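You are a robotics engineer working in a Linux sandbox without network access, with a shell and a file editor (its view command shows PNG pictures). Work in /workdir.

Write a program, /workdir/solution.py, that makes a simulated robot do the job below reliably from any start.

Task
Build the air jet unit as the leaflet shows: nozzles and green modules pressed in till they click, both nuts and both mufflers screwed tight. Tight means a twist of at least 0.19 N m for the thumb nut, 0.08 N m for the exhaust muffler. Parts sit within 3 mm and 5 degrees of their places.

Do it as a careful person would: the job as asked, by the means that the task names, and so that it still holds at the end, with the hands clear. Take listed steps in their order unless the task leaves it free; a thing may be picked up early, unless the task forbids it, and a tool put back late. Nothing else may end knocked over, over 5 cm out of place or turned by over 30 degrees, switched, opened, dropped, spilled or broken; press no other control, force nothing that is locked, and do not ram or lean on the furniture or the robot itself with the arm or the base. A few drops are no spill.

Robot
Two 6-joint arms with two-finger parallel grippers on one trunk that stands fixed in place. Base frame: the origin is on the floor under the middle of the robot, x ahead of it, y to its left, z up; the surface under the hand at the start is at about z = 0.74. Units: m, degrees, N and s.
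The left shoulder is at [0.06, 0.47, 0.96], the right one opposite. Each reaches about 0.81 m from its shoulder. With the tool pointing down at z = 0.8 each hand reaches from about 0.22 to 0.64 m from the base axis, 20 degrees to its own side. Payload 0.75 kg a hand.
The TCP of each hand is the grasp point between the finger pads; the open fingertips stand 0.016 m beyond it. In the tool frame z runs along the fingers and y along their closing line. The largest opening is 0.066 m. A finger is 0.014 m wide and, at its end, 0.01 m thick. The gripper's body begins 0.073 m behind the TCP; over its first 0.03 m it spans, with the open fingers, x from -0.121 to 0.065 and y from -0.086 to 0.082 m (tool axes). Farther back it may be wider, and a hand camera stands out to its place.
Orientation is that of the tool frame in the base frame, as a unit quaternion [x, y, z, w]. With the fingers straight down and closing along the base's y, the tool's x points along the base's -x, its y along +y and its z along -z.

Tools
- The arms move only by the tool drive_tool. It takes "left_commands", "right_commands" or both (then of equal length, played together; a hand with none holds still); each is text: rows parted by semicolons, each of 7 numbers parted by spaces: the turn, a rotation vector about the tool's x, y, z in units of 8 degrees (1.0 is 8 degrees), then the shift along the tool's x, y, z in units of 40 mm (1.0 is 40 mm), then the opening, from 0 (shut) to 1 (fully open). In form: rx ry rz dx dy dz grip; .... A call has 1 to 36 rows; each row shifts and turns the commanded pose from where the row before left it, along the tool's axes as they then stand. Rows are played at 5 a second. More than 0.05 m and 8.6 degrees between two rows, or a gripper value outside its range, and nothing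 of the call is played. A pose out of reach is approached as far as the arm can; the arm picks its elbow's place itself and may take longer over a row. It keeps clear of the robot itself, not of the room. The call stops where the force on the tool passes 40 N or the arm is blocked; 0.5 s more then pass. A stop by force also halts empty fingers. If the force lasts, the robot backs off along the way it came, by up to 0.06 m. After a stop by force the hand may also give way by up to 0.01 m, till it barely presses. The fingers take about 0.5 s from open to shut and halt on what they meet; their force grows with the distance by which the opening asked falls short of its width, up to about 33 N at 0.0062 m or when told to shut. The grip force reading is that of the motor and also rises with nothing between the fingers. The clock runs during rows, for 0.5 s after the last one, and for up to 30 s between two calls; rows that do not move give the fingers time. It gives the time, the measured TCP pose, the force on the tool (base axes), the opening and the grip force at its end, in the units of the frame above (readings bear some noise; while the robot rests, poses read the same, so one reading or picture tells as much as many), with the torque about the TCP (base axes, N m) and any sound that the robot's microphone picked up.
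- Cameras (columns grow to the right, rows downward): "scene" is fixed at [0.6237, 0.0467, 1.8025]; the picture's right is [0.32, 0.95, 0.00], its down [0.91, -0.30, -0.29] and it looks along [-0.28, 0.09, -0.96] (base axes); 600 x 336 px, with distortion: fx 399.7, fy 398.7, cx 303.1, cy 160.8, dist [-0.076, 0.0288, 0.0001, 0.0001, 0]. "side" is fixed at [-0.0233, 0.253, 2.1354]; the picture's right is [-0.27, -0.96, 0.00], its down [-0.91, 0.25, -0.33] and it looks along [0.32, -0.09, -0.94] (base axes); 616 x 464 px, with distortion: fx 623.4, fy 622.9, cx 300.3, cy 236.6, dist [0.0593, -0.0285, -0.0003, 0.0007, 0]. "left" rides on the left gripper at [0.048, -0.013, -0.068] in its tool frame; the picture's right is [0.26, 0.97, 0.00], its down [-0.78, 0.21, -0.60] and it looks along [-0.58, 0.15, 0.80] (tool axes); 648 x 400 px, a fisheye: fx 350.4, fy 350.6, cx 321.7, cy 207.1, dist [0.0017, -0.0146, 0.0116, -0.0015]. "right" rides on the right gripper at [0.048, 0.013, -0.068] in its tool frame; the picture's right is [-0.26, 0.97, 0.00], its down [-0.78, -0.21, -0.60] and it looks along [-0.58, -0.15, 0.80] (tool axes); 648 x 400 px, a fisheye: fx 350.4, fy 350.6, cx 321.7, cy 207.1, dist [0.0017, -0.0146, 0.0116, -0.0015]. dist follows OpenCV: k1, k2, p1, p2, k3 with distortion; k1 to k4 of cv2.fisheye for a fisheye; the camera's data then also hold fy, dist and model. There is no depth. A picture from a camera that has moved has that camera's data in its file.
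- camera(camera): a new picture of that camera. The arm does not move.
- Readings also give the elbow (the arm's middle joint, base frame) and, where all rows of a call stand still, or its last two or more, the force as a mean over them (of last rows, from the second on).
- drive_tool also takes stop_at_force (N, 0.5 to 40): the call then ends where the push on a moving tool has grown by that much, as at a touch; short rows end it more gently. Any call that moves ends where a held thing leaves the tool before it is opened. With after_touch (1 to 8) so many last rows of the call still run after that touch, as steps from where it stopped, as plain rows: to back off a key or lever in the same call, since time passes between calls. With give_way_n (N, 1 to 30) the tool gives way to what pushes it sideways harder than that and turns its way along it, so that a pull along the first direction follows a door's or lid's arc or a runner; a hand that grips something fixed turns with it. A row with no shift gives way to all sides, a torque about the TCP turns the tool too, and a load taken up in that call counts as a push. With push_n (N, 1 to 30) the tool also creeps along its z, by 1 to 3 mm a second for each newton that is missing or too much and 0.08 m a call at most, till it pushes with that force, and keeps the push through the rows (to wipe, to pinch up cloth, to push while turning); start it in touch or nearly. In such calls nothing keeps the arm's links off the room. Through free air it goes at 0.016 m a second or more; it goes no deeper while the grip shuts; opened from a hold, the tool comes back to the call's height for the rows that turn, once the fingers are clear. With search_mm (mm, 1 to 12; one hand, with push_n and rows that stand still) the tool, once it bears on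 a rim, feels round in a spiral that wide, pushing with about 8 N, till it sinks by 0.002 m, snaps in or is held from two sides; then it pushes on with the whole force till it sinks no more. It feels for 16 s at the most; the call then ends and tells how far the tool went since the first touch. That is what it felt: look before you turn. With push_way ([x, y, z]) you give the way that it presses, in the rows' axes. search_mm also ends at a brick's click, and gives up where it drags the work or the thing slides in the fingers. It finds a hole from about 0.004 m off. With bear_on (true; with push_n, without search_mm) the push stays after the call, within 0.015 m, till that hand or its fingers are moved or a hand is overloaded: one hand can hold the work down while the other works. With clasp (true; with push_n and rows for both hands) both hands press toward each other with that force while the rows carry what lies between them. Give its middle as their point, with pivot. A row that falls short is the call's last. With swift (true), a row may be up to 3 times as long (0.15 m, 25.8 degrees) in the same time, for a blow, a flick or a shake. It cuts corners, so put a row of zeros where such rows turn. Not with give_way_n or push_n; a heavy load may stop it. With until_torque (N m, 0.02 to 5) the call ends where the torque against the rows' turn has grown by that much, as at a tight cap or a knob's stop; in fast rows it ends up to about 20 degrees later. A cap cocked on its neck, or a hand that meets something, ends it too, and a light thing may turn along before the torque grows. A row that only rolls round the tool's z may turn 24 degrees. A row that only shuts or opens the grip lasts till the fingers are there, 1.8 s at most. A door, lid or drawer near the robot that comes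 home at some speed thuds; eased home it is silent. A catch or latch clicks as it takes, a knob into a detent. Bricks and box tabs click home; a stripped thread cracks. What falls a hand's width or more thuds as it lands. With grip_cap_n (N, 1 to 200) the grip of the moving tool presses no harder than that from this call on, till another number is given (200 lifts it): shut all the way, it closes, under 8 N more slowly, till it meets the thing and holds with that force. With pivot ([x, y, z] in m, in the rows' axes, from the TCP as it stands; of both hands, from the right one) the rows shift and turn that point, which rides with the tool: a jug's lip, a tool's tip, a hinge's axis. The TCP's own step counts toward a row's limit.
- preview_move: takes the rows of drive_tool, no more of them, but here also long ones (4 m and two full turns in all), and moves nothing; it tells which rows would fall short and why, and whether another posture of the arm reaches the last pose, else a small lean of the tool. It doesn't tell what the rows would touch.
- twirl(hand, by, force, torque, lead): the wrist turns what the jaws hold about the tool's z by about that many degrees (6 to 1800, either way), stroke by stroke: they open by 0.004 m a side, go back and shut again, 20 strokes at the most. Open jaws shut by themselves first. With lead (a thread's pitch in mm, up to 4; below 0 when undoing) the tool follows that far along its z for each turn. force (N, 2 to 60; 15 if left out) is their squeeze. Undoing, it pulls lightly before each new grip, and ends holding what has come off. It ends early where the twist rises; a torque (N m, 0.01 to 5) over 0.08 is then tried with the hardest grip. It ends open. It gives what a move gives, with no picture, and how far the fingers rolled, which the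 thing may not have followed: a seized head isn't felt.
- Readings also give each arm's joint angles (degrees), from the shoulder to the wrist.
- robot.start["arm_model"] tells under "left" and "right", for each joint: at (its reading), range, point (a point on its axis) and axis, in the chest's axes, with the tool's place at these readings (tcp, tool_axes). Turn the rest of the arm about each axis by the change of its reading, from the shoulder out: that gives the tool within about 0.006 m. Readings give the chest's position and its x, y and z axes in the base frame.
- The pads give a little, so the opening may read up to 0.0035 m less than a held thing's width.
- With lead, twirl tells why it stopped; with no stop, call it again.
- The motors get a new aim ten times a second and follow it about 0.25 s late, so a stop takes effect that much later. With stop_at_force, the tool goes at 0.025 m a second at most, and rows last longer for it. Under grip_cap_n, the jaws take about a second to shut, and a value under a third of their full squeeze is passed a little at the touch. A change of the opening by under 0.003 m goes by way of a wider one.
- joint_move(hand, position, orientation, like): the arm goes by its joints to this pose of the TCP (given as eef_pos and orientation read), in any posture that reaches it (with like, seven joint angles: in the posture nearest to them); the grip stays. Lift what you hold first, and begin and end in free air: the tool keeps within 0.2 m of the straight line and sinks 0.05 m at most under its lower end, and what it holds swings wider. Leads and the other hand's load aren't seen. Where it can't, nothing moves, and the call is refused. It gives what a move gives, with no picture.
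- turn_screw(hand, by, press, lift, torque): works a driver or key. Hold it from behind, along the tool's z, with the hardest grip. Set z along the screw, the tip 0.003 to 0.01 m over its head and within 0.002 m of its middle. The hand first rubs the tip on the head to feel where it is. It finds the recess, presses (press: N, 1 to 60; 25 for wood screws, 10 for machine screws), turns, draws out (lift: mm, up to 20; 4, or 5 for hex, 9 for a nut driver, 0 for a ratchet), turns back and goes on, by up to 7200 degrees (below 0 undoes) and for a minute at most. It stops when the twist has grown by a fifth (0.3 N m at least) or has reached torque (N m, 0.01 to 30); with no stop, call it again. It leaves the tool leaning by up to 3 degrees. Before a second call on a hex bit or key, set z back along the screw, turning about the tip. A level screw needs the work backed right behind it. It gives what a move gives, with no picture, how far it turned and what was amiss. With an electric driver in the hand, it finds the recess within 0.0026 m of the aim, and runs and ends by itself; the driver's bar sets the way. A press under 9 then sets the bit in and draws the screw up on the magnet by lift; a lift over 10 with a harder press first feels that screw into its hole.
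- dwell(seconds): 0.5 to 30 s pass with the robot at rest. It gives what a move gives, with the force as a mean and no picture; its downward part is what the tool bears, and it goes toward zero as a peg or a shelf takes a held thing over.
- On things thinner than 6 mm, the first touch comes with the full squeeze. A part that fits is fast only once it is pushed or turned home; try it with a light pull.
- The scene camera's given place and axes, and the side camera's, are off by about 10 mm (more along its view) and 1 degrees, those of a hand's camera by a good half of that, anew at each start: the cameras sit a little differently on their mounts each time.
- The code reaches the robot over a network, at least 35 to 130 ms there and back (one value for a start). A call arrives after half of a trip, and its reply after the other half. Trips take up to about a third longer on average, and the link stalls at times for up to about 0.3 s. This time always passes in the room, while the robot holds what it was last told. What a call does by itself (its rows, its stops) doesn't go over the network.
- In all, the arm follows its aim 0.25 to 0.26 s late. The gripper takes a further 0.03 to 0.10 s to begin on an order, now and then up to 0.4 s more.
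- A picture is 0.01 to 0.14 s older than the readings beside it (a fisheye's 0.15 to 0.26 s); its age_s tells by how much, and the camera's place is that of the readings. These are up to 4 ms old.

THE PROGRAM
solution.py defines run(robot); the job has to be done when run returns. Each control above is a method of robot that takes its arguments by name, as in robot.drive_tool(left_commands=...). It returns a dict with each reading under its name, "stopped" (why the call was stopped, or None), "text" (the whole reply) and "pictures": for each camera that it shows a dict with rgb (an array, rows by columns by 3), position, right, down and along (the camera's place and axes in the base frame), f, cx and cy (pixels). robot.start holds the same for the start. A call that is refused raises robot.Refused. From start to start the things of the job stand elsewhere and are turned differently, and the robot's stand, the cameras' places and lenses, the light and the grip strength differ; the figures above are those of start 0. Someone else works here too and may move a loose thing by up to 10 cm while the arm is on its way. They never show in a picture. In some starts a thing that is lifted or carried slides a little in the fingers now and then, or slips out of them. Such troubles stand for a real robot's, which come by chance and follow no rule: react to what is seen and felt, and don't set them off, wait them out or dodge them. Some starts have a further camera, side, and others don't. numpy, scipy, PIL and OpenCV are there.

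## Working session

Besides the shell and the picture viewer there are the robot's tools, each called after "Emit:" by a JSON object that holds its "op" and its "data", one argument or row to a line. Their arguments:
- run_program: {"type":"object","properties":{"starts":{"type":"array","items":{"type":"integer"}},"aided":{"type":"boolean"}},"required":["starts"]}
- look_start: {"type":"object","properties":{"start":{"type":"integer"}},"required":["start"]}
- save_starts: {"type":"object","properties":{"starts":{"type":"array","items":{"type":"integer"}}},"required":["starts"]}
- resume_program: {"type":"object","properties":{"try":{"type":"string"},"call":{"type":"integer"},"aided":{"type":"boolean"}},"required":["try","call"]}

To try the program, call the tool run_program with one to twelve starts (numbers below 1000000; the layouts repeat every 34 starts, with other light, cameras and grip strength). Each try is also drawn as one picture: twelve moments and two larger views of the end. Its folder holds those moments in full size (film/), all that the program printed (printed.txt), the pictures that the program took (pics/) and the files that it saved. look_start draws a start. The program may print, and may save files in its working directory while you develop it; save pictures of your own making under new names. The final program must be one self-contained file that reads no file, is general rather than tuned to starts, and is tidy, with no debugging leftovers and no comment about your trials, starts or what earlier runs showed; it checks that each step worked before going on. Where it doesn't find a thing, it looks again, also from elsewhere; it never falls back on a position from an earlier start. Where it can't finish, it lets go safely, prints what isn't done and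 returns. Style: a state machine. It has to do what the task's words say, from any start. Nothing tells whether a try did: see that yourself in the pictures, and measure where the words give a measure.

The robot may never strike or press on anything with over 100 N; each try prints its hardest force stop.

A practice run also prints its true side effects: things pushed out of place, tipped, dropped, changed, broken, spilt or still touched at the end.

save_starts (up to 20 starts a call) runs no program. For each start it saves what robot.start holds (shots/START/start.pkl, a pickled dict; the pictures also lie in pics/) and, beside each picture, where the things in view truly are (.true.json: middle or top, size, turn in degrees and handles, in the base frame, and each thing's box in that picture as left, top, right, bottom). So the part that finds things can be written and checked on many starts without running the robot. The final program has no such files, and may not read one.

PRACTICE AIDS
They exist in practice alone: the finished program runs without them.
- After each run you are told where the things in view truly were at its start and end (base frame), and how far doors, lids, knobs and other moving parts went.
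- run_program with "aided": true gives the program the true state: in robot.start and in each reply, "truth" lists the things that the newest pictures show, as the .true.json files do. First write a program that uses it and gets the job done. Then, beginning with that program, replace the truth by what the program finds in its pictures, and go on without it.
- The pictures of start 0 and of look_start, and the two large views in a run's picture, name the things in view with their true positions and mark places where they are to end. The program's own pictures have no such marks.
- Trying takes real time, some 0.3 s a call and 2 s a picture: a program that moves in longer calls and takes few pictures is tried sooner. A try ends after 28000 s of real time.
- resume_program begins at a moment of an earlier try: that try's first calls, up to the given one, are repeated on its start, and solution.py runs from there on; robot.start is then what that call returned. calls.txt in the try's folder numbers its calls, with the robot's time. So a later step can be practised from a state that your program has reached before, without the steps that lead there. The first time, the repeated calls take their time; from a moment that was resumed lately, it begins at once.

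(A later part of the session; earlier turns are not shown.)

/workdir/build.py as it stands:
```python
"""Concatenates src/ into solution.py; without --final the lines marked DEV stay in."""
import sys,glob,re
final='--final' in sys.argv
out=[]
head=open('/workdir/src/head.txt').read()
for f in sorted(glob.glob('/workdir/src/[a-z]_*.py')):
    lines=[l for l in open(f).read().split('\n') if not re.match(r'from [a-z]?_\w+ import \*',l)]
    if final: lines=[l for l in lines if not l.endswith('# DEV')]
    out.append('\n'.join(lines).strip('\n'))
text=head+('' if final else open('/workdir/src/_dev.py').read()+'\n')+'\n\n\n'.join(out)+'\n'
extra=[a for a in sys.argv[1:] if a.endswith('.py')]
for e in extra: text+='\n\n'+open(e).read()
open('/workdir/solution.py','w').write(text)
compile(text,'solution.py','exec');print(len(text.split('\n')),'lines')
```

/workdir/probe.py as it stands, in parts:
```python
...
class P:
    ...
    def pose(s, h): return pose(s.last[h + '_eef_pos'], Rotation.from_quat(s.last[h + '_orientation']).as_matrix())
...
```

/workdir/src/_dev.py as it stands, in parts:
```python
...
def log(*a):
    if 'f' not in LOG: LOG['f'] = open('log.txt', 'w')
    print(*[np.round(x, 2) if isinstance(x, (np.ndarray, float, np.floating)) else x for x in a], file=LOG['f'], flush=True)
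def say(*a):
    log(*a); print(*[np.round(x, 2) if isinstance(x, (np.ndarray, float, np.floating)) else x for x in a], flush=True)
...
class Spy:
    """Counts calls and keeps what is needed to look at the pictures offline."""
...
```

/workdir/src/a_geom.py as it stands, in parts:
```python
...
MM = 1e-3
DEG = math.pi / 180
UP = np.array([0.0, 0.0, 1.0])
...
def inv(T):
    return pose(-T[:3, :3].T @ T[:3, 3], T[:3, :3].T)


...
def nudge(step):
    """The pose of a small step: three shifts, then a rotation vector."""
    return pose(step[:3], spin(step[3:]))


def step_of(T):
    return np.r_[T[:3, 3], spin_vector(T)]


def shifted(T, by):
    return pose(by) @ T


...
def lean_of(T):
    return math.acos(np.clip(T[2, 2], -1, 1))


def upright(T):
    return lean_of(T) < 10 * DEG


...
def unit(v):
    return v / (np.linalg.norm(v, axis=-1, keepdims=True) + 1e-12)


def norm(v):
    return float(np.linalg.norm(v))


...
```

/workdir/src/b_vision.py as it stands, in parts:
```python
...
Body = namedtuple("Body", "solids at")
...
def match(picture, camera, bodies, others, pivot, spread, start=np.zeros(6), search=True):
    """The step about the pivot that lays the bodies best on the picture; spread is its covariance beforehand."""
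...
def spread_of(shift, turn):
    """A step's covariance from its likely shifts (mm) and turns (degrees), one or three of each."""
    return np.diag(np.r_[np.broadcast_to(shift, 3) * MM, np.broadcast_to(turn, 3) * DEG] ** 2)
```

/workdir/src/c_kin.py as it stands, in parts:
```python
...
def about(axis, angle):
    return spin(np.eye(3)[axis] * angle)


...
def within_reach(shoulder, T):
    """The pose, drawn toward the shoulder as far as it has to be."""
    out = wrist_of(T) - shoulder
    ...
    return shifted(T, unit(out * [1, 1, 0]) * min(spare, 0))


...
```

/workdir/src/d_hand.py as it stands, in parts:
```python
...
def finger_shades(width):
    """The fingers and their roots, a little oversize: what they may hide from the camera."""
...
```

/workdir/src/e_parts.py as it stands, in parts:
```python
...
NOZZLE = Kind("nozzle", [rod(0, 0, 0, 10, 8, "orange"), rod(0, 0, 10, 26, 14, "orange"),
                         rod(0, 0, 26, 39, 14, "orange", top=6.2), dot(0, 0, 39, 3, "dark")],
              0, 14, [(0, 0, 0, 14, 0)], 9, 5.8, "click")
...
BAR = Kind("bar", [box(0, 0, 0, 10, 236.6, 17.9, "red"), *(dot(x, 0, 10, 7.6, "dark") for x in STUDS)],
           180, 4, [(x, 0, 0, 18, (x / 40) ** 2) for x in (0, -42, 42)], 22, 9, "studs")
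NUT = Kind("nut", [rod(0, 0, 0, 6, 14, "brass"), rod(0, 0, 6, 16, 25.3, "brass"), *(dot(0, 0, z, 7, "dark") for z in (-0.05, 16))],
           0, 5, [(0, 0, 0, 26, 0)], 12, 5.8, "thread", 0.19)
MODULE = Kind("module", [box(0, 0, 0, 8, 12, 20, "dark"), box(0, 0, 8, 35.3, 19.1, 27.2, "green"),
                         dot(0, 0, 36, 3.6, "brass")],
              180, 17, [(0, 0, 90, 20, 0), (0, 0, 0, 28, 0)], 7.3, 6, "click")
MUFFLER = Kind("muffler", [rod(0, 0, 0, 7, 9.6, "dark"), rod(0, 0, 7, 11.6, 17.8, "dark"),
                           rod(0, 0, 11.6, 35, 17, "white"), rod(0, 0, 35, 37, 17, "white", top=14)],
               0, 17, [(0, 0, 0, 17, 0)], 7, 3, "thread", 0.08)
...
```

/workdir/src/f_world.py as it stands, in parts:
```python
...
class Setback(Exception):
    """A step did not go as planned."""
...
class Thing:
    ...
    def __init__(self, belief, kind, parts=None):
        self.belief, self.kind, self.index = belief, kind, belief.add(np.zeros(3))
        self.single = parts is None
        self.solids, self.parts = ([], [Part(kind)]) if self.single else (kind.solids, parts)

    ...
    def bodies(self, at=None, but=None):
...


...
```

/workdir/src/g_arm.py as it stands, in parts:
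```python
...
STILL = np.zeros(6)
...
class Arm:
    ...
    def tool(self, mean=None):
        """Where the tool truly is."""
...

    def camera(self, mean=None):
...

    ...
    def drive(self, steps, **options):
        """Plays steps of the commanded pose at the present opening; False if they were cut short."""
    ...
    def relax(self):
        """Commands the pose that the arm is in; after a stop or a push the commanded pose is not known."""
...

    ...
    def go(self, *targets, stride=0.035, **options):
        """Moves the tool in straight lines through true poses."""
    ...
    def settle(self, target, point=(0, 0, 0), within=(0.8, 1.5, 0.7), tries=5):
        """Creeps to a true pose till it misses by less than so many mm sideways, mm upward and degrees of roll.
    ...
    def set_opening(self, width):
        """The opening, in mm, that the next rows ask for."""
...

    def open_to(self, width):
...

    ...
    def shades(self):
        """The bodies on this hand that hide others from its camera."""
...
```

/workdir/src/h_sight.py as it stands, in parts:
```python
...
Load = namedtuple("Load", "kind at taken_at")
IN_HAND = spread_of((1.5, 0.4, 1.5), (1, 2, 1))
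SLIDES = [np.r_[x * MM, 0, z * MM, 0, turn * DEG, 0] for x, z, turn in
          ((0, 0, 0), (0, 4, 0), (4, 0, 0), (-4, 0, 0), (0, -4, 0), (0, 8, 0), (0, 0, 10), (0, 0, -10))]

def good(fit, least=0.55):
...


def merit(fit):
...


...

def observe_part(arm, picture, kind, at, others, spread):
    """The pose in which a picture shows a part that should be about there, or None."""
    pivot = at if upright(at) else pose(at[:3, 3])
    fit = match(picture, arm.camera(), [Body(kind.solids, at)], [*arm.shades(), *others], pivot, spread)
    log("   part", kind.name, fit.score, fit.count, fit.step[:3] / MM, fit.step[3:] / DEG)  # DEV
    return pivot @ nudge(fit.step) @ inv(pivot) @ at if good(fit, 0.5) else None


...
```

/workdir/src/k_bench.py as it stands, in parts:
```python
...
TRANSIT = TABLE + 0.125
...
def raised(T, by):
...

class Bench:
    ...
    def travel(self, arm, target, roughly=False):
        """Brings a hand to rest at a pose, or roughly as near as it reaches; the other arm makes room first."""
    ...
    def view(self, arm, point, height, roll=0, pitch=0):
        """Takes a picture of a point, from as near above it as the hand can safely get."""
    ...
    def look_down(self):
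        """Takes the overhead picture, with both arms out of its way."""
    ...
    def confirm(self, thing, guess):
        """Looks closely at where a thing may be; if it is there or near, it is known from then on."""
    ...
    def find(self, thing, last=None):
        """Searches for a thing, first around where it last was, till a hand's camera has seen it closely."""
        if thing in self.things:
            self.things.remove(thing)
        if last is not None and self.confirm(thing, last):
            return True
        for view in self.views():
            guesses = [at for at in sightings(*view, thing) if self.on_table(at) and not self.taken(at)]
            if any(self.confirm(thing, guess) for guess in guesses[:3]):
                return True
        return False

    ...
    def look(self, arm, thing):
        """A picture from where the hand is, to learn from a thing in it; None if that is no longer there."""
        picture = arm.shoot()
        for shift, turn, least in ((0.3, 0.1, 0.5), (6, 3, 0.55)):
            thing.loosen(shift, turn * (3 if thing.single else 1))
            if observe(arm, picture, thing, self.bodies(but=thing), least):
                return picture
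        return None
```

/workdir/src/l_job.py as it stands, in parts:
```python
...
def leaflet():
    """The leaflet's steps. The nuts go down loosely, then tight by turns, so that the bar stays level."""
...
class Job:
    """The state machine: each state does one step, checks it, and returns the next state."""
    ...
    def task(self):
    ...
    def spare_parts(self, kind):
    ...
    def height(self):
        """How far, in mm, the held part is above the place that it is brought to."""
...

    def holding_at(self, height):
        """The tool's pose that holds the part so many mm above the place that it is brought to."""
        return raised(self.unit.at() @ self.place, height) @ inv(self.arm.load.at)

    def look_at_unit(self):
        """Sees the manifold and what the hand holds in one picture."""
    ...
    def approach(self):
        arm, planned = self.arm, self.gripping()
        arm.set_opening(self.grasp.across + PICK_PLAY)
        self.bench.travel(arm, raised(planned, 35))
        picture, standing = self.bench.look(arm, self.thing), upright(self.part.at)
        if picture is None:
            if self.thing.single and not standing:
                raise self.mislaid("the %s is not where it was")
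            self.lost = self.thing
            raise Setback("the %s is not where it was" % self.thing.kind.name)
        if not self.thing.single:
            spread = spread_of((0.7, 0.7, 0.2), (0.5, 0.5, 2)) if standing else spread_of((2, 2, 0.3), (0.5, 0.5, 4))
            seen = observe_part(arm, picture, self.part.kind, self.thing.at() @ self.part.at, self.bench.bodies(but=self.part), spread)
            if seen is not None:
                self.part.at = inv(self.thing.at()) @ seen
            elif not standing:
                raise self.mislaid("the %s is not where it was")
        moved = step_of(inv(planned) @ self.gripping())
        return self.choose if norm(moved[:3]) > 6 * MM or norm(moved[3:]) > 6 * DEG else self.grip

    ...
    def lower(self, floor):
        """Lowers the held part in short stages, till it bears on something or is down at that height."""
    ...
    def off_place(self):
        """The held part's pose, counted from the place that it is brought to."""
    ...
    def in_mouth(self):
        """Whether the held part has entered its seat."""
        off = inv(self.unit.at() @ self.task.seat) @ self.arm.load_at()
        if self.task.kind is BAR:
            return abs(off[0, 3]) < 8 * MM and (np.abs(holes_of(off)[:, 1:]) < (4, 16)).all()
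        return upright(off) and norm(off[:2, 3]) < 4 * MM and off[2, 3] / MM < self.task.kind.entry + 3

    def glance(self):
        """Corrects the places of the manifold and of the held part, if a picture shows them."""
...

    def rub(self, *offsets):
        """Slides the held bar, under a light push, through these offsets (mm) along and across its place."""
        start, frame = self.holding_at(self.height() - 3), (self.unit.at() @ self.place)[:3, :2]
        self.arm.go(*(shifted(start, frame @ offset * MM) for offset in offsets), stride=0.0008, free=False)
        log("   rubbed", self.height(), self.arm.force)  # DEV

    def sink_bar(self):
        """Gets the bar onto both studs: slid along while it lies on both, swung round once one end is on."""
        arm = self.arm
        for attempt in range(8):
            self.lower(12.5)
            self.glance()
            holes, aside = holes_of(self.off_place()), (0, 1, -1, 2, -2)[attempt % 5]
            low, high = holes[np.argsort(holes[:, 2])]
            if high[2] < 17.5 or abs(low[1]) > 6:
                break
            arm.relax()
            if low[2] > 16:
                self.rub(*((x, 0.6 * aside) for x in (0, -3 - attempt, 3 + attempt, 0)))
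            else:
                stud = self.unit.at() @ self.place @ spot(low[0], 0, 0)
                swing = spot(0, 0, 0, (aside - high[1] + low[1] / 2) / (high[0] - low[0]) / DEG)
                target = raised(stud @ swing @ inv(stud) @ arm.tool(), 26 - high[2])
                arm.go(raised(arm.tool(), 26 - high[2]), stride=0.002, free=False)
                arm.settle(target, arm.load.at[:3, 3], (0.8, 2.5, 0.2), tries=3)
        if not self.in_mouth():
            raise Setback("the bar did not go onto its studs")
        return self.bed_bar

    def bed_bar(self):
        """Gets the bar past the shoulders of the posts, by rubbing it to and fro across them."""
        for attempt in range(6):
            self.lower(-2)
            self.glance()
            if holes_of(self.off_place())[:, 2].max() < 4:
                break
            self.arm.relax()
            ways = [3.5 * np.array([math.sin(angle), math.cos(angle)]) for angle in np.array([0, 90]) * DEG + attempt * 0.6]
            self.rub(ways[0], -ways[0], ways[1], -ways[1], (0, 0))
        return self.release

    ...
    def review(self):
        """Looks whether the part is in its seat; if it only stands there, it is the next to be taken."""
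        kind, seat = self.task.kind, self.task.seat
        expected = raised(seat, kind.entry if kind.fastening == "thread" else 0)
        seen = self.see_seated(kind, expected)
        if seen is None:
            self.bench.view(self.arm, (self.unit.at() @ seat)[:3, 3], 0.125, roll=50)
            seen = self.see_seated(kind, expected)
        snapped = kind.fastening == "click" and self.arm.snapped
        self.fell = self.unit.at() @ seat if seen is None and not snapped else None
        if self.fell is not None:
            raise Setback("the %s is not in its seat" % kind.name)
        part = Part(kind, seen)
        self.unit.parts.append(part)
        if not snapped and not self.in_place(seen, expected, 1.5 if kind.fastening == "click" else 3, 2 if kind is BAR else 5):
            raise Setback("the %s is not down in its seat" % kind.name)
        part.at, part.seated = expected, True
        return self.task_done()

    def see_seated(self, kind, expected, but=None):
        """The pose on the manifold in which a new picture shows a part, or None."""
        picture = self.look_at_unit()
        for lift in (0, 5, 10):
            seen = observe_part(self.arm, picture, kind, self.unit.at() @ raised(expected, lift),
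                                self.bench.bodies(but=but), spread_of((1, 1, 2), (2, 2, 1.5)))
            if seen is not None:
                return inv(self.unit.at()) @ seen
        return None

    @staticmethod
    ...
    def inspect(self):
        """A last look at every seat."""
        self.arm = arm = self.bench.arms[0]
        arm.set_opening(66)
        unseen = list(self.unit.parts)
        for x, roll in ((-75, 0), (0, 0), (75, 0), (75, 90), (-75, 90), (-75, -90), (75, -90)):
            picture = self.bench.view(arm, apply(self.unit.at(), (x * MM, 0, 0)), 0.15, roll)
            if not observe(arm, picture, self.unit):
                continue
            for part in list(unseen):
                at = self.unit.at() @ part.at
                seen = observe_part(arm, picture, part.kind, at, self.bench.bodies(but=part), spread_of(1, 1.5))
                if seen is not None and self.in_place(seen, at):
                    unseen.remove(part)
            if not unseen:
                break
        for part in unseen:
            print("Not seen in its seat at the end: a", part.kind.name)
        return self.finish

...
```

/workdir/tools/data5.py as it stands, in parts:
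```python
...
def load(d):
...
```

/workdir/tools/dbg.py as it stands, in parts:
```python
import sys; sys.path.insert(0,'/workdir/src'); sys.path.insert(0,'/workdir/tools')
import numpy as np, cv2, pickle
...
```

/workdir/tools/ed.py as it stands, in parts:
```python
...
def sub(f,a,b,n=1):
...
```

```bash
cd /workdir; cat tools/ed.py; cat > /tmp/e1.py <<'EOF'
import sys; sys.path.insert(0,'/workdir/tools')
from ed import sub
L='/workdir/src/l_job.py'
s=open(L).read()
a=s.index('    def sink_bar(self):'); b=s.index('    def bed_bar(self):')
s=s[:a]+'''    def sink_bar(self):
        """Gets the bar onto both studs. Where it comes to lie on them, it is lifted and aimed against its miss."""
        arm, aside = self.arm, np.zeros(6)
        for attempt in range(6):
            self.lower(12.5)
            self.glance()
            if self.in_mouth():
                return self.bed_bar
            miss = step_of(self.off_place()) * [1, 1, 0, 0, 0, 1]
            aside = aside / 2 - 0.25 * miss
            arm.relax()
            arm.go(self.holding_at(BAR.rim + 3.5, miss), stride=0.0025, free=False)
            if abs(miss[1]) > 8 * MM or lean_of(arm.tool() @ inv(self.grasp.at)) > 7 * DEG:
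                break
            arm.settle(self.holding_at(BAR.rim + 2.5, aside), arm.load.at[:3, 3], (0.6, 1.8, 0.2))
            if attempt % 3 == 2:
                self.rub((0, 0), (-3, 0), (3, 0), (0, 0), depth=5)
        raise Setback("the bar did not go onto its studs")

'''+s[b:]
open(L,'w').write(s)
sub(L,'''    def holding_at(self, height):
        """The tool's pose that holds the part so many mm above the place that it is brought to."""
        return raised(self.unit.at() @ self.place, height) @ inv(self.arm.load.at)''',
'''    def holding_at(self, height, aside=STILL):
        """The tool's pose that holds the part so many mm above the place that it is brought to, or a step aside."""
        return raised(self.unit.at() @ self.place @ nudge(aside), height) @ inv(self.arm.load.at)''')
sub(L,'''    def rub(self, *offsets):''','''    def rub(self, *offsets, depth=3):''')
sub(L,'self.holding_at(self.height() - 3), (self','self.holding_at(self.height() - depth), (self')
sub(L,'< (4, 16)).all()','< (4, 17.5)).all()')
sub(L,'''        if seen is None:
            self.bench.view(self.arm, (self.unit.at() @ seat)[:3, 3], 0.125, roll=50)
            seen = self.see_seated(kind, expected)
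''','''        for roll in (50, -50):
            if seen is None:
                self.bench.view(self.arm, (self.unit.at() @ seat)[:3, 3], 0.125, roll)
                seen = self.see_seated(kind, expected)
''')
sub(L,'''        picture = self.look_at_unit()
        for lift in (0, 5, 10):
            seen = observe_part(self.arm, picture, kind, self.unit.at() @ raised(expected, lift),
                                self.bench.bodies(but=but), spread_of((1, 1, 2), (2, 2, 1.5)))
            if seen is not None:
                return inv(self.unit.at()) @ seen
        return None
''','''        picture = self.look_at_unit()
        guesses = [raised(expected, lift) for lift in (0, 5, 10)]
        if kind is BAR:
            guesses += [raised(expected, 4.5) @ pose(turn=about(1, pitch * DEG)) for pitch in (-2.5, 2.5)]
        seen = observe_part(self.arm, picture, kind, [self.unit.at() @ at for at in guesses],
                            self.bench.bodies(but=but), spread_of((1, 1, 2), (2, 2, 1.5)))
        return None if seen is None else inv(self.unit.at()) @ seen
''')
sub(L,'self.part.kind, self.thing.at() @ self.part.at, self.bench.bodies(but=self.part), spread)','self.part.kind, [self.thing.at() @ self.part.at], self.bench.bodies(but=self.part), spread)')
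sub(L,'observe_part(arm, picture, part.kind, at, self.bench','observe_part(arm, picture, part.kind, [at], self.bench')
H='/workdir/src/h_sight.py'
s=open(H).read()
a=s.index('def observe_part(')
s=s[:a]+'''def best_of(tries, kind):
    """The likeliest pose among pairs of fit and pose, or None. The first is favoured, and is enough if it fits well."""
    first = next(tries)
    rivals = [] if good(first[0], 0.93 if kind is BAR else 0.7) else list(tries)
    fit, at = max([first, *rivals], key=lambda pair: merit(pair[0]) * (1 if pair is first else 0.85))
    return at if good(fit, 0.5) else None


def observe_part(arm, picture, kind, guesses, others, spread):
    """The pose in which a picture shows a part that should be near one of some poses, or None."""
    def attempt(at):
        pivot = at if upright(at) else pose(at[:3, 3])
        fit = match(picture, arm.camera(), [Body(kind.solids, at)], [*arm.shades(), *others], pivot, spread)
        log("   part", kind.name, fit.score, fit.count, fit.step[:3] / MM, fit.step[3:] / DEG)  # DEV
        return fit, pivot @ nudge(fit.step) @ inv(pivot) @ at

    return best_of(map(attempt, guesses), kind)


def observe_load(arm, picture, others):
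    """Corrects the held part's place in the fingers, also where it has slid."""
    (kind, _, taken_at), tool = arm.load, arm.tool()

    def attempt(slide):
        start = nudge(slide) @ taken_at
        fit = match(picture, tool @ arm.mount, [Body(kind.solids, tool @ start)],
                    [Body(finger_shades(arm.width), tool), *others], tool, IN_HAND)
        log("   load", kind.name, fit.score, fit.count, fit.step[:3] / MM, fit.step[3:] / DEG, "slid" if slide.any() else "")  # DEV
        return fit, nudge(fit.step) @ start

    at = best_of(map(attempt, SLIDES), kind)
    if at is not None:
        slid = step_of(at @ inv(taken_at))
        arm.load = Load(kind, at, at if norm(slid[:3]) > 3 * MM or norm(slid[3:]) > 4 * DEG else taken_at)
'''
s=s.replace("((0, 0, 0), (0, 4, 0), (4, 0, 0), (-4, 0, 0), (0, -4, 0), (0, 8, 0), (0, 0, 10), (0, 0, -10))]","((0, 0, 0), (0, 4, 0), (4, 0, 0), (-4, 0, 0), (0, -4, 0), (0, 8, 0), (0, 0, 4), (0, 0, -4), (0, 0, 10), (0, 0, -10))]")
open(H,'w').write(s)
K='/workdir/src/k_bench.py'
sub(K,'''        if last is not None and self.confirm(thing, last):
            return True
''','''        if last is not None and self.confirm(thing, last):
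            thing.hard_to_see = thing.single and norm((thing.at() - last)[:3, 3]) < 4 * MM
            return True
''')
sub(K,'((0.3, 0.1, 0.5), (6, 3, 0.55)):','((0.3, 0.1, 0.3 if thing.hard_to_see else 0.5), (6, 3, 0.55)):')
sub('/workdir/src/f_world.py','        self.single = parts is None\n','        self.single, self.hard_to_see = parts is None, False\n')
EOF
python3 /tmp/e1.py; grep -n "observe_load\|observe_part" src/*.py
```

```text
import re
def sub(f,a,b,n=1):
    s=open('/workdir/src/'+f).read(); assert s.count(a)>=1,(f,a); 
    if n==1: assert s.count(a)==1,(f,a,s.count(a))
    open('/workdir/src/'+f,'w').write(s.replace(a,b))
src/h_sight.py:42:def observe_part(arm, picture, kind, at, others, spread):
src/h_sight.py:50:def observe_load(arm, picture, others):
src/l_job.py:93:            observe_load(self.arm, picture, self.bench.bodies())
src/l_job.py:221:            seen = observe_part(arm, picture, self.part.kind, self.thing.at() @ self.part.at, self.bench.bodies(but=self.part), spread)
src/l_job.py:252:        observe_load(arm, arm.shoot(), self.bench.bodies())
src/l_job.py:291:            observe_load(arm, arm.shoot(), self.bench.bodies())
src/l_job.py:344:            observe_load(self.arm, picture, self.bench.bodies())
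src/l_job.py:445:            seen = observe_part(self.arm, picture, kind, self.unit.at() @ raised(expected, lift),
src/l_job.py:552:                seen = observe_part(arm, picture, part.kind, at, self.bench.bodies(but=part), spread_of(1, 1.5))Traceback (most recent call last):
  File "/tmp/e1.py", line 27, in <module>
    sub(L,'''    def holding_at(self, height):
    ~~~^^^^^^^^^^^^^^^^^^^^^^^^^^^^^^^^^^^^^^^
            """The tool's pose that holds the part so many mm above the place that it is brought to."""
            ^^^^^^^^^^^^^^^^^^^^^^^^^^^^^^^^^^^^^^^^^^^^^^^^^^^^^^^^^^^^^^^^^^^^^^^^^^^^^^^^^^^^^^^^^^^
    ...<2 lines>...
            """The tool's pose that holds the part so many mm above the place that it is brought to, or a step aside."""
            ^^^^^^^^^^^^^^^^^^^^^^^^^^^^^^^^^^^^^^^^^^^^^^^^^^^^^^^^^^^^^^^^^^^^^^^^^^^^^^^^^^^^^^^^^^^^^^^^^^^^^^^^^^^^
            return raised(self.unit.at() @ self.place @ nudge(aside), height) @ inv(self.arm.load.at)''')
            ^^^^^^^^^^^^^^^^^^^^^^^^^^^^^^^^^^^^^^^^^^^^^^^^^^^^^^^^^^^^^^^^^^^^^^^^^^^^^^^^^^^^^^^^^^^^^
  File "/workdir/tools/ed.py", line 3, in sub
    s=open('/workdir/src/'+f).read(); assert s.count(a)>=1,(f,a);
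      ~~~~^^^^^^^^^^^^^^^^^^^
FileNotFoundError: [Errno 2] No such file or directory: '/workdir/src//workdir/src/l_job.py'
```

```bash
cd /workdir; sed -i "s#'/workdir/src/'+f#__import__('os').path.join('/workdir/src',f)#g" tools/ed.py; sed -i 's/if attempt % 3 == 2:/if attempt in (1, 3):/' /tmp/e1.py; python3 /tmp/e1.py; python3 build.py; cat /tmp/x3.py
```

```text
2281 lines

class Trial(Job):
    def take_stock(self):
        Job.take_stock(self)
        self.views, self.order = [], [NOZZLE, MODULE, MUFFLER, NUT, VALVE, NOZZLE, MODULE, MUFFLER, NUT]
        self.touches()
        return self.next_drop
    def touches(self):
        b, arm = self.bench, self.bench.arms[0]
        c = corners_of(b.bodies())[:, :2]
        S = [s for s in b.stands() if norm((s[:3, 3] - arm.shoulder)[:2]) < 0.46 and s[0, 3] > 0.33 and s[1, 3] < 0.6 and b.airspace.ravel()[cell_of(s[None, :3, 3])][0] > 0.09]
        if not S: return
        at = max(S, key=lambda s: np.linalg.norm(c - s[:2, 3], axis=1).min())
        gap = np.linalg.norm(c - at[:2, 3], axis=1).min()
        say("touch place", at[:2, 3], gap)
        if gap < 0.1: return
        arm.set_opening(18); out = []
        for lean in (0, 46, 52, 58, 64, 70, -30, -36, -42, -48, -54, -60):
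            poses = np.array([raised(at, 75 if lean < -40 else 50) @ spot(0, 0, 0, yaw) @ pose(turn=TOOL_DOWN @ about(1, -lean * DEG)) for yaw in range(0, 360, 10)])
            low = np.array([raised(T, -1000 * (T[2, 3] - TABLE) + 10) for T in poses])
            price = Room([], b.airspace).price(arm, np.array([raised(T, 100) for T in low]), 18) + Room([], b.airspace).price(arm, np.array([raised(T, 150) for T in low]), 18)
            room = b.room()
            for k, T in enumerate(low):
                p = apply(T, BODY_FACE); price[k] += 50 * (room.tops[3][0][cell_of(p)] > np.maximum(p[:, 2], TABLE + 0.003)).any() + 50 * (span_of(arm.shoulder, T) > 0.59)
            if price.min() > 20: out.append("%d:-" % lean); continue
            T = poses[price.argmin()]
            b.travel(arm, T)
            arm.go(raised(T, -1000 * (T[2, 3] - TABLE) - 6), stride=0.003, stop_at_force=7, free=False)
            tool = arm.tool()
            out.append("%.1f:%.1f(%.0f)" % (math.copysign(tilt_of(tool) / DEG, lean), (tool[2, 3] - TABLE) / MM, arm.force[2]))
            arm.go(raised(arm.tool(), 30), stride=0.01)
        say("HULL", *out)
    def next_drop(self):
        if not self.order:
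            self.bench.look_down(); self.keep(self.bench.overview, self.bench.overview_camera(), None, "scene")
            pickle.dump(self.views, open("views.pkl", "wb"))
            return None
        kind = self.order.pop(0)
        self.tasks = [t for t in leaflet() if t.kind is kind][:1]
        return self.choose
    def keep(self, picture, camera, arm, tag):
        self.views.append(dict(picture=picture.__dict__, camera=camera, tool=arm and arm.tool(), width=arm and arm.width, tag=tag, truth=self.robot.truth,
                               origin=self.origin, things=[(t.kind.name, t.at(), [(p.kind.name, p.at) for p in t.parts]) for t in self.bench.things]))
    def carry(self):
        arm = self.arm; self.origin = arm.load_at(); name = arm.load.kind.name
        if len(self.order) < 4: arm.move(raised(arm.tool(), 50), rest=1)
        arm.open_to(66); arm.drive([STILL] * 5)
        for roll in (0, 70):
            p = self.bench.view(arm, self.origin[:3, 3] * [1, 1, 0] + UP * TABLE, 0.16, roll)
            observe(arm, p, self.tray); observe(arm, p, self.unit)
            self.keep(p, arm.camera(), arm, name)
        return self.next_drop
    def recover(self):
        Job.recover(self); self.lost = None
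        return self.next_drop
def run(robot):
    robot = Spy(robot); robot.Refused = robot.r.Refused
    Trial(robot).run()
```

```bash
cd /workdir
cat > /tmp/x4.py <<'EOF'

class Trial(Job):
    def take_stock(self):
        Job.take_stock(self)
        fits = lambda kind: [t for t in leaflet() if t.kind is kind and t.action == "fit"]
        self.tasks = fits(NOZZLE)[:2] + fits(NUT)[:1] + fits(MODULE)[1:3] + fits(MUFFLER)[:1]
        self.rng = np.random.default_rng(int(abs(self.unit.at()[0, 3]) * 1e6)); self.due = True; self.k = int(self.rng.integers(2)); self.n0 = 0; self.trace = []
        return self.choose
    def carry(self):
        if not self.due or self.task.action == "clear": return Job.carry(self)
        self.due, arm = False, self.arm; self.k += 1; self.n0 = self.robot.n; self.trace = []
        if self.k % 2:
            to = self.unit.at() @ self.task.seat
            a = arm.tool(); share = self.rng.uniform(0.1, 0.6)
            T = within_reach(arm.shoulder, shifted(a, (to - a)[:3, 3] * share * [1, 1, 0] + UP * (TRANSIT - a[2, 3])))
            self.bench.travel(arm, T)
        load = arm.load; arm.open_to(self.grasp.across + 12); arm.drive([STILL] * 3); arm.load = load
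        arm.set_opening(0); arm.drive([STILL] * 4)
        return self.carry
    def retrieve(self):
        n = Job.retrieve(self)
        thing, part = [(t, p) for t, p in self.spare_parts(self.task.kind)][-1]
        self.trace.append("found%.0f@%s" % (lean_of(part.at) / DEG, thing.kind.name[:4])); return n
    def set_down(self):
        n = Job.set_down(self); self.trace.append("put%.0f" % (lean_of(self.part.at) / DEG)); return n
    def task_done(self):
        if self.task.action != "clear":
            say("TRIAL", self.task.kind.name, "far" if self.k % 2 else "lift", self.robot.n - self.n0, *self.trace); self.due = True
        else: self.trace.append("cleared")
        return Job.task_done(self)
    def give_up(self):
        say("FAILED", self.task.kind.name, self.why, *self.trace)
        if self.arm.load: return Job.give_up(self)
        self.setbacks = self.steps = 0; self.fell = self.lost = None; self.due = True
        self.tasks.pop(0); return self.choose
    def inspect(self):
        self.bench.look_down(); cv2.imwrite("end.png", (self.bench.overview.rgb[..., ::-1] * 255).clip(0, 255).astype(np.uint8)); return None
def run(robot):
    robot = Spy(robot); robot.Refused = robot.r.Refused
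    Trial(robot).run()
EOF
python3 build.py /tmp/x4.py
```

```text
2323 lines
```

Emit:
{"op": "run_program", "data": {
  "starts": [24,25,26,27,28,30]
}}

```text
start 24: the program ran to its end; ended at 1214 s after 600 calls; force stops 0; side effects: none; picture: runs/021_start24/film.png
truly, at the start (base frame, m): valve manifold middle [0.317, 0.168, 0.773], turned -83.0 degrees; solenoid valve middle [0.487, 0.415, 0.756], turned -2.0 degrees; solenoid valve middle [0.42, 0.453, 0.756], turned 33.0 degrees; solenoid valve middle [0.321, 0.567, 0.756], turned 110.0 degrees; solenoid valve middle [0.386, 0.363, 0.756], turned -38.0 degrees; clamp bar middle [0.55, 0.147, 0.745], turned -77.0 degrees; driver module middle [0.331, -0.118, 0.764], turned -59.0 degrees; air nozzle middle [0.378, -0.089, 0.763], turned -149.0 degrees; driver module middle [0.355, -0.157, 0.764], turned -59.0 degrees; air nozzle middle [0.402, -0.129, 0.763], turned -149.0 degrees; driver module middle [0.379, -0.196, 0.764], turned -59.0 degrees; air nozzle middle [0.426, -0.168, 0.763], turned -149.0 degrees; driver module middle [0.403, -0.236, 0.764], turned -59.0 degrees; air nozzle middle [0.45, -0.207, 0.763], turned -149.0 degrees; thumb nut middle [0.471, 0.266, 0.748], turned 99.0 degrees; exhaust muffler middle [0.432, -0.083, 0.765], turned -149.0 degrees
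truly, at the end (base frame, m): valve manifold middle [0.316, 0.168, 0.773], turned -82.0 degrees; solenoid valve middle [0.487, 0.415, 0.756], turned -2.0 degrees; solenoid valve middle [0.42, 0.453, 0.756], turned 33.0 degrees; solenoid valve middle [0.321, 0.567, 0.756], turned 110.0 degrees; solenoid valve middle [0.386, 0.363, 0.756], turned -38.0 degrees; clamp bar middle [0.55, 0.147, 0.745], turned -77.0 degrees; driver module middle [0.259, 0.181, 0.78], turned 98.0 degrees; air nozzle middle [0.367, 0.238, 0.782], turned -55.0 degrees; driver module middle [0.238, -0.228, 0.758], turned -59.0 degrees; air nozzle middle [0.373, 0.197, 0.782], turned -89.0 degrees; driver module middle [0.265, 0.14, 0.78], turned -82.0 degrees; air nozzle middle [0.426, -0.168, 0.763], turned -149.0 degrees; driver module middle [0.403, -0.235, 0.764], turned -59.0 degrees; air nozzle middle [0.45, -0.207, 0.763], turned -149.0 degrees; thumb nut middle [0.51, 0.393, 0.753], turned 105.0 degrees; exhaust muffler middle [0.254, 0.277, 0.783], turned -163.0 degrees
SETBACK call 93 carry the nozzle has left the fingers
TRIAL nozzle lift 78 found90@tray put90 put0
SETBACK call 183 carry the nozzle has left the fingers
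TRIAL nozzle far 57 found0@tray put0
SETBACK call 247 carry the nut has left the fingers
SETBACK call 281 lift the nut has left the fingers
SETBACK call 318 approach the nut is not where it was
TRIAL nut lift 102 found180@nut put90 found90@nut put0
SETBACK call 361 carry the module has left the fingers
TRIAL module far 80 found90@modu put90 put0
SETBACK call 451 carry the module has left the fingers
TRIAL module lift 62 found180@modu put0
SETBACK call 525 carry the muffler has left the fingers
SETBACK call 543 grip the right hand was stopped on its way
SETBACK call 548 grip the right hand was stopped on its way
SETBACK call 553 grip the right hand was stopped on its way
TRIAL muffler far 75 found90@muff put0

start 25: the program ran to its end; ended at 859 s after 471 calls; force stops 0; side effects: none; picture: runs/021_start25/film.png
truly, at the start (base frame, m): valve manifold middle [0.426, 0.185, 0.773], turned -78.0 degrees; solenoid valve middle [0.441, 0.545, 0.756], turned 41.0 degrees; solenoid valve middle [0.402, 0.465, 0.756], turned -139.0 degrees; solenoid valve middle [0.509, 0.404, 0.756], turned -16.0 degrees; solenoid valve middle [0.592, 0.442, 0.756], turned 82.0 degrees; clamp bar middle [0.596, 0.185, 0.745], turned -75.0 degrees; driver module middle [0.449, -0.078, 0.764], turned -68.0 degrees; air nozzle middle [0.501, -0.058, 0.763], turned -158.0 degrees; driver module middle [0.466, -0.121, 0.764], turned -68.0 degrees; air nozzle middle [0.517, -0.101, 0.763], turned -158.0 degrees; driver module middle [0.483, -0.164, 0.764], turned -68.0 degrees; air nozzle middle [0.534, -0.144, 0.763], turned -158.0 degrees; driver module middle [0.5, -0.207, 0.764], turned -68.0 degrees; air nozzle middle [0.551, -0.187, 0.763], turned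 -158.0 degrees; thumb nut middle [0.683, 0.226, 0.748], turned -123.0 degrees; exhaust muffler middle [0.555, -0.061, 0.765], turned -158.0 degrees
truly, at the end (base frame, m): valve manifold middle [0.426, 0.185, 0.773], turned -78.0 degrees; solenoid valve middle [0.441, 0.545, 0.756], turned 41.0 degrees; solenoid valve middle [0.402, 0.465, 0.756], turned -139.0 degrees; solenoid valve middle [0.509, 0.404, 0.756], turned -16.0 degrees; solenoid valve middle [0.592, 0.442, 0.756], turned 82.0 degrees; clamp bar middle [0.596, 0.185, 0.745], turned -75.0 degrees; driver module middle [0.368, 0.194, 0.78], turned -78.0 degrees; air nozzle middle [0.472, 0.259, 0.783], turned -175.0 degrees; driver module middle [0.377, 0.152, 0.78], turned -78.0 degrees; air nozzle middle [0.48, 0.218, 0.783], turned -129.0 degrees; driver module middle [0.482, -0.165, 0.764], turned -68.0 degrees; air nozzle middle [0.533, -0.144, 0.763], turned -158.0 degrees; driver module middle [0.499, -0.208, 0.764], turned -68.0 degrees; air nozzle middle [0.55, -0.187, 0.763], turned -158.0 degrees; thumb nut middle [0.683, 0.226, 0.748], turned -123.0 degrees; exhaust muffler middle [0.355, 0.288, 0.783], turned 90.0 degrees
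SETBACK call 94 carry the nozzle has left the fingers
TRIAL nozzle far 55 found90@nozz put0
SETBACK call 161 carry the nozzle has left the fingers
TRIAL nozzle lift 69 found90@tray put90 put0
SETBACK call 244 carry the nut has left the fingers
TRIAL nut far 45 found0@nut
SETBACK call 300 carry the module has left the fingers
TRIAL module lift 54 found0@tray put0
SETBACK call 365 carry the module has left the fingers
TRIAL module far 39 found0@modu
SETBACK call 414 carry the muffler has left the fingers
TRIAL muffler lift 56 found0@tray put0

start 26: the program ran to its end; ended at 947 s after 522 calls; force stops 0; side effects: none; picture: runs/021_start26/film.png
truly, at the start (base frame, m): valve manifold middle [0.436, 0.151, 0.773], turned -104.0 degrees; solenoid valve middle [0.446, 0.364, 0.756], turned 43.0 degrees; solenoid valve middle [0.407, 0.459, 0.756], turned 121.0 degrees; solenoid valve middle [0.525, 0.492, 0.756], turned -64.0 degrees; solenoid valve middle [0.55, 0.388, 0.756], turned 20.0 degrees; clamp bar middle [0.624, 0.374, 0.745], turned -82.0 degrees; driver module middle [0.398, -0.058, 0.764], turned -126.0 degrees; air nozzle middle [0.443, -0.09, 0.763], turned 144.0 degrees; driver module middle [0.371, -0.095, 0.764], turned -126.0 degrees; air nozzle middle [0.416, -0.127, 0.763], turned 144.0 degrees; driver module middle [0.344, -0.133, 0.764], turned -126.0 degrees; air nozzle middle [0.389, -0.165, 0.763], turned 144.0 degrees; driver module middle [0.318, -0.17, 0.764], turned -126.0 degrees; air nozzle middle [0.362, -0.202, 0.763], turned 144.0 degrees; thumb nut middle [0.608, -0.107, 0.748], turned 21.0 degrees; exhaust muffler middle [0.47, -0.138, 0.765], turned 144.0 degrees
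truly, at the end (base frame, m): valve manifold middle [0.435, 0.152, 0.773], turned -103.0 degrees; solenoid valve middle [0.446, 0.364, 0.756], turned 43.0 degrees; solenoid valve middle [0.407, 0.459, 0.756], turned 121.0 degrees; solenoid valve middle [0.525, 0.492, 0.756], turned -64.0 degrees; solenoid valve middle [0.55, 0.388, 0.756], turned 20.0 degrees; clamp bar middle [0.624, 0.374, 0.745], turned -82.0 degrees; driver module middle [0.387, 0.185, 0.78], turned -103.0 degrees; air nozzle middle [0.508, 0.2, 0.782], turned 103.0 degrees; driver module middle [0.377, 0.144, 0.78], turned -104.0 degrees; air nozzle middle [0.498, 0.159, 0.783], turned -137.0 degrees; driver module middle [0.345, -0.133, 0.764], turned -126.0 degrees; air nozzle middle [0.389, -0.165, 0.763], turned 144.0 degrees; driver module middle [0.318, -0.17, 0.764], turned -126.0 degrees; air nozzle middle [0.363, -0.202, 0.763], turned 144.0 degrees; thumb nut middle [0.608, -0.107, 0.748], turned 21.0 degrees; exhaust muffler middle [0.416, 0.276, 0.783], turned 102.0 degrees
SETBACK call 89 carry the nozzle has left the fingers
TRIAL nozzle far 76 found90@nozz put90 put0
SETBACK call 177 carry the nozzle has left the fingers
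TRIAL nozzle lift 80 found90@tray put90 put0
SETBACK call 268 carry the nut has left the fingers
TRIAL nut far 79 found90@nut put90 put0
SETBACK call 356 carry the module has left the fingers
TRIAL module lift 54 found90@tray put0
SETBACK call 423 carry the module has left the fingers
TRIAL module far 35 found0@modu
SETBACK call 467 carry the muffler has left the fingers
TRIAL muffler lift 54 found90@tray put0

start 27: the program ran to its end; ended at 1222 s after 559 calls; force stops 0; side effects: none; picture: runs/021_start27/film.png
truly, at the start (base frame, m): valve manifold middle [0.515, 0.173, 0.773], turned -177.0 degrees; solenoid valve middle [0.715, 0.439, 0.756], turned 162.0 degrees; solenoid valve middle [0.416, 0.615, 0.756], turned 26.0 degrees; solenoid valve middle [0.395, 0.525, 0.756], turned 117.0 degrees; solenoid valve middle [0.428, 0.32, 0.756], turned -111.0 degrees; clamp bar middle [0.578, 0.388, 0.745], turned -110.0 degrees; driver module middle [0.437, 0.047, 0.764], turned -92.0 degrees; air nozzle middle [0.492, 0.045, 0.763], turned 178.0 degrees; driver module middle [0.435, 0.001, 0.764], turned -92.0 degrees; air nozzle middle [0.49, -0.001, 0.763], turned 178.0 degrees; driver module middle [0.434, -0.045, 0.764], turned -92.0 degrees; air nozzle middle [0.489, -0.047, 0.763], turned 178.0 degrees; driver module middle [0.432, -0.091, 0.764], turned -92.0 degrees; air nozzle middle [0.487, -0.093, 0.763], turned 178.0 degrees; thumb nut middle [0.612, 0.045, 0.748], turned 87.0 degrees; exhaust muffler middle [0.541, 0.021, 0.765], turned 178.0 degrees
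truly, at the end (base frame, m): valve manifold middle [0.515, 0.173, 0.773], turned -177.0 degrees; solenoid valve middle [0.715, 0.439, 0.756], turned 162.0 degrees; solenoid valve middle [0.416, 0.615, 0.756], turned 26.0 degrees; solenoid valve middle [0.395, 0.525, 0.756], turned 117.0 degrees; solenoid valve middle [0.428, 0.32, 0.756], turned -111.0 degrees; clamp bar middle [0.578, 0.388, 0.745], turned -110.0 degrees; driver module middle [0.533, 0.229, 0.78], turned 3.0 degrees; air nozzle middle [0.49, 0.046, 0.761], turned -6.0 degrees; driver module middle [0.491, 0.227, 0.78], turned -178.0 degrees; air nozzle middle [0.581, 0.116, 0.783], turned -144.0 degrees; driver module middle [0.434, -0.045, 0.764], turned -92.0 degrees; air nozzle middle [0.54, 0.114, 0.783], turned 30.0 degrees; driver module middle [0.432, -0.091, 0.764], turned -92.0 degrees; air nozzle middle [0.487, -0.093, 0.763], turned 178.0 degrees; thumb nut middle [0.612, 0.045, 0.748], turned 87.0 degrees; exhaust muffler middle [0.518, 0.081, 0.749], turned -51.0 degrees
SETBACK call 90 carry the nozzle has left the fingers
TRIAL nozzle far 37 found90@tray
SETBACK call 137 carry the nozzle has left the fingers
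TRIAL nozzle lift 57 found21@tray put0
SETBACK call 194 approach the nut is not where it was
SETBACK call 214 carry the nut has left the fingers
TRIAL nut far 35 found0@nut
SETBACK call 258 carry the module has left the fingers
TRIAL module lift 33 found0@tray
SETBACK call 301 carry the module has left the fingers
TRIAL module far 79 found90@tray put90 put0
SETBACK call 387 carry the muffler has left the fingers
SETBACK call 506 retrieve the muffler was not found
TRIAL muffler lift 171 put0

start 28: the program ran to its end; ended at 937 s after 476 calls; force stops 0; side effects: none; picture: runs/021_start28/film.png
truly, at the start (base frame, m): valve manifold middle [0.374, 0.17, 0.773], turned -84.0 degrees; solenoid valve middle [0.542, 0.528, 0.756], turned -52.0 degrees; solenoid valve middle [0.59, 0.358, 0.756], turned 83.0 degrees; solenoid valve middle [0.361, 0.425, 0.756], turned 12.0 degrees; solenoid valve middle [0.444, 0.459, 0.756], turned 166.0 degrees; clamp bar middle [0.489, 0.155, 0.745], turned -89.0 degrees; driver module middle [0.448, -0.055, 0.764], turned -83.0 degrees; air nozzle middle [0.502, -0.048, 0.763], turned -173.0 degrees; driver module middle [0.453, -0.101, 0.764], turned -83.0 degrees; air nozzle middle [0.508, -0.094, 0.763], turned -173.0 degrees; driver module middle [0.459, -0.146, 0.764], turned -83.0 degrees; air nozzle middle [0.513, -0.14, 0.763], turned -173.0 degrees; driver module middle [0.464, -0.192, 0.764], turned -83.0 degrees; air nozzle middle [0.519, -0.185, 0.763], turned -173.0 degrees; thumb nut middle [0.623, 0.084, 0.748], turned -33.0 degrees; exhaust muffler middle [0.555, -0.065, 0.765], turned -173.0 degrees
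truly, at the end (base frame, m): valve manifold middle [0.374, 0.17, 0.773], turned -84.0 degrees; solenoid valve middle [0.542, 0.528, 0.756], turned -52.0 degrees; solenoid valve middle [0.59, 0.358, 0.756], turned 83.0 degrees; solenoid valve middle [0.361, 0.425, 0.756], turned 12.0 degrees; solenoid valve middle [0.444, 0.459, 0.756], turned 166.0 degrees; clamp bar middle [0.489, 0.155, 0.745], turned -89.0 degrees; driver module middle [0.318, 0.186, 0.78], turned -84.0 degrees; air nozzle middle [0.428, 0.239, 0.783], turned -146.0 degrees; driver module middle [0.322, 0.144, 0.78], turned -85.0 degrees; air nozzle middle [0.439, 0.031, 0.747], turned 118.0 degrees; driver module middle [0.458, -0.147, 0.764], turned -83.0 degrees; air nozzle middle [0.432, 0.197, 0.783], turned 156.0 degrees; driver module middle [0.464, -0.193, 0.764], turned -83.0 degrees; air nozzle middle [0.518, -0.186, 0.763], turned -173.0 degrees; thumb nut middle [0.621, 0.078, 0.751], turned -30.0 degrees; exhaust muffler middle [0.444, 0.012, 0.749], turned 141.0 degrees
SETBACK call 96 carry the nozzle has left the fingers
TRIAL nozzle lift 53 found0@tray put0
SETBACK call 163 carry the nozzle has left the fingers
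TRIAL nozzle far 61 found90@nozz put0
SETBACK call 233 carry the nut has left the fingers
TRIAL nut lift 55 found44@nut put0
SETBACK call 298 carry the module has left the fingers
TRIAL module far 36 found0@modu
SETBACK call 344 carry the module has left the fingers
TRIAL module lift 53 found0@tray put0
SETBACK call 410 carry the muffler has left the fingers
TRIAL muffler far 66 found90@muff put0

start 30: the program ran to its end; ended at 1023 s after 520 calls; force stops 0; side effects: none; picture: runs/021_start30/film.png
truly, at the start (base frame, m): valve manifold middle [0.385, 0.138, 0.773], turned 90.0 degrees; solenoid valve middle [0.464, 0.391, 0.756], turned -103.0 degrees; solenoid valve middle [0.462, 0.323, 0.756], turned -93.0 degrees; solenoid valve middle [0.362, 0.531, 0.756], turned 90.0 degrees; solenoid valve middle [0.342, 0.342, 0.756], turned 89.0 degrees; clamp bar middle [0.53, 0.299, 0.745], turned -87.0 degrees; driver module middle [0.253, -0.062, 0.764], turned -82.0 degrees; air nozzle middle [0.307, -0.055, 0.763], turned -172.0 degrees; driver module middle [0.259, -0.108, 0.764], turned -82.0 degrees; air nozzle middle [0.314, -0.1, 0.763], turned -172.0 degrees; driver module middle [0.266, -0.153, 0.764], turned -82.0 degrees; air nozzle middle [0.32, -0.146, 0.763], turned -172.0 degrees; driver module middle [0.272, -0.199, 0.764], turned -82.0 degrees; air nozzle middle [0.327, -0.191, 0.763], turned -172.0 degrees; thumb nut middle [0.527, 0.014, 0.748], turned 45.0 degrees; exhaust muffler middle [0.36, -0.071, 0.765], turned -172.0 degrees
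truly, at the end (base frame, m): valve manifold middle [0.384, 0.138, 0.773], turned 90.0 degrees; solenoid valve middle [0.464, 0.391, 0.756], turned -103.0 degrees; solenoid valve middle [0.462, 0.323, 0.756], turned -93.0 degrees; solenoid valve middle [0.362, 0.531, 0.756], turned 90.0 degrees; solenoid valve middle [0.342, 0.342, 0.756], turned 89.0 degrees; clamp bar middle [0.53, 0.299, 0.745], turned -87.0 degrees; driver module middle [0.344, 0.11, 0.776], turned 137.0 degrees; air nozzle middle [0.324, 0.075, 0.783], turned -41.0 degrees; driver module middle [0.44, 0.117, 0.78], turned 91.0 degrees; air nozzle middle [0.325, 0.116, 0.783], turned -13.0 degrees; driver module middle [0.44, 0.159, 0.78], turned -90.0 degrees; air nozzle middle [0.32, -0.147, 0.763], turned -172.0 degrees; driver module middle [0.272, -0.199, 0.764], turned -83.0 degrees; air nozzle middle [0.327, -0.193, 0.763], turned -172.0 degrees; thumb nut middle [0.582, -0.02, 0.748], turned 70.0 degrees; exhaust muffler middle [0.432, 0.022, 0.783], turned -127.0 degrees
SETBACK call 92 carry the nozzle has left the fingers
TRIAL nozzle lift 41 found30@tray
SETBACK call 149 carry the nozzle has left the fingers
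TRIAL nozzle far 81 found90@tray put90 put0
SETBACK call 239 carry the nut has left the fingers
SETBACK call 260 grip the right hand was stopped on its way
SETBACK call 265 grip the right hand was stopped on its way
SETBACK call 271 grip the right hand was stopped on its way
SETBACK call 276 grip the right hand was stopped on its way
SETBACK call 282 grip the right hand was stopped on its way
SETBACK call 287 grip the right hand was stopped on its way
SETBACK call 293 grip the right hand was stopped on its way
SETBACK call 298 grip the right hand was stopped on its way
FAILED nut the right hand was stopped on its way found180@nut
SETBACK call 316 carry the module has left the fingers
TRIAL module far 58 found0@tray put0
SETBACK call 382 carry the module has left the fingers
TRIAL module lift 49 found0@tray put0
SETBACK call 441 carry the muffler has left the fingers
TRIAL muffler far 79 found90@tray put90 put0
```

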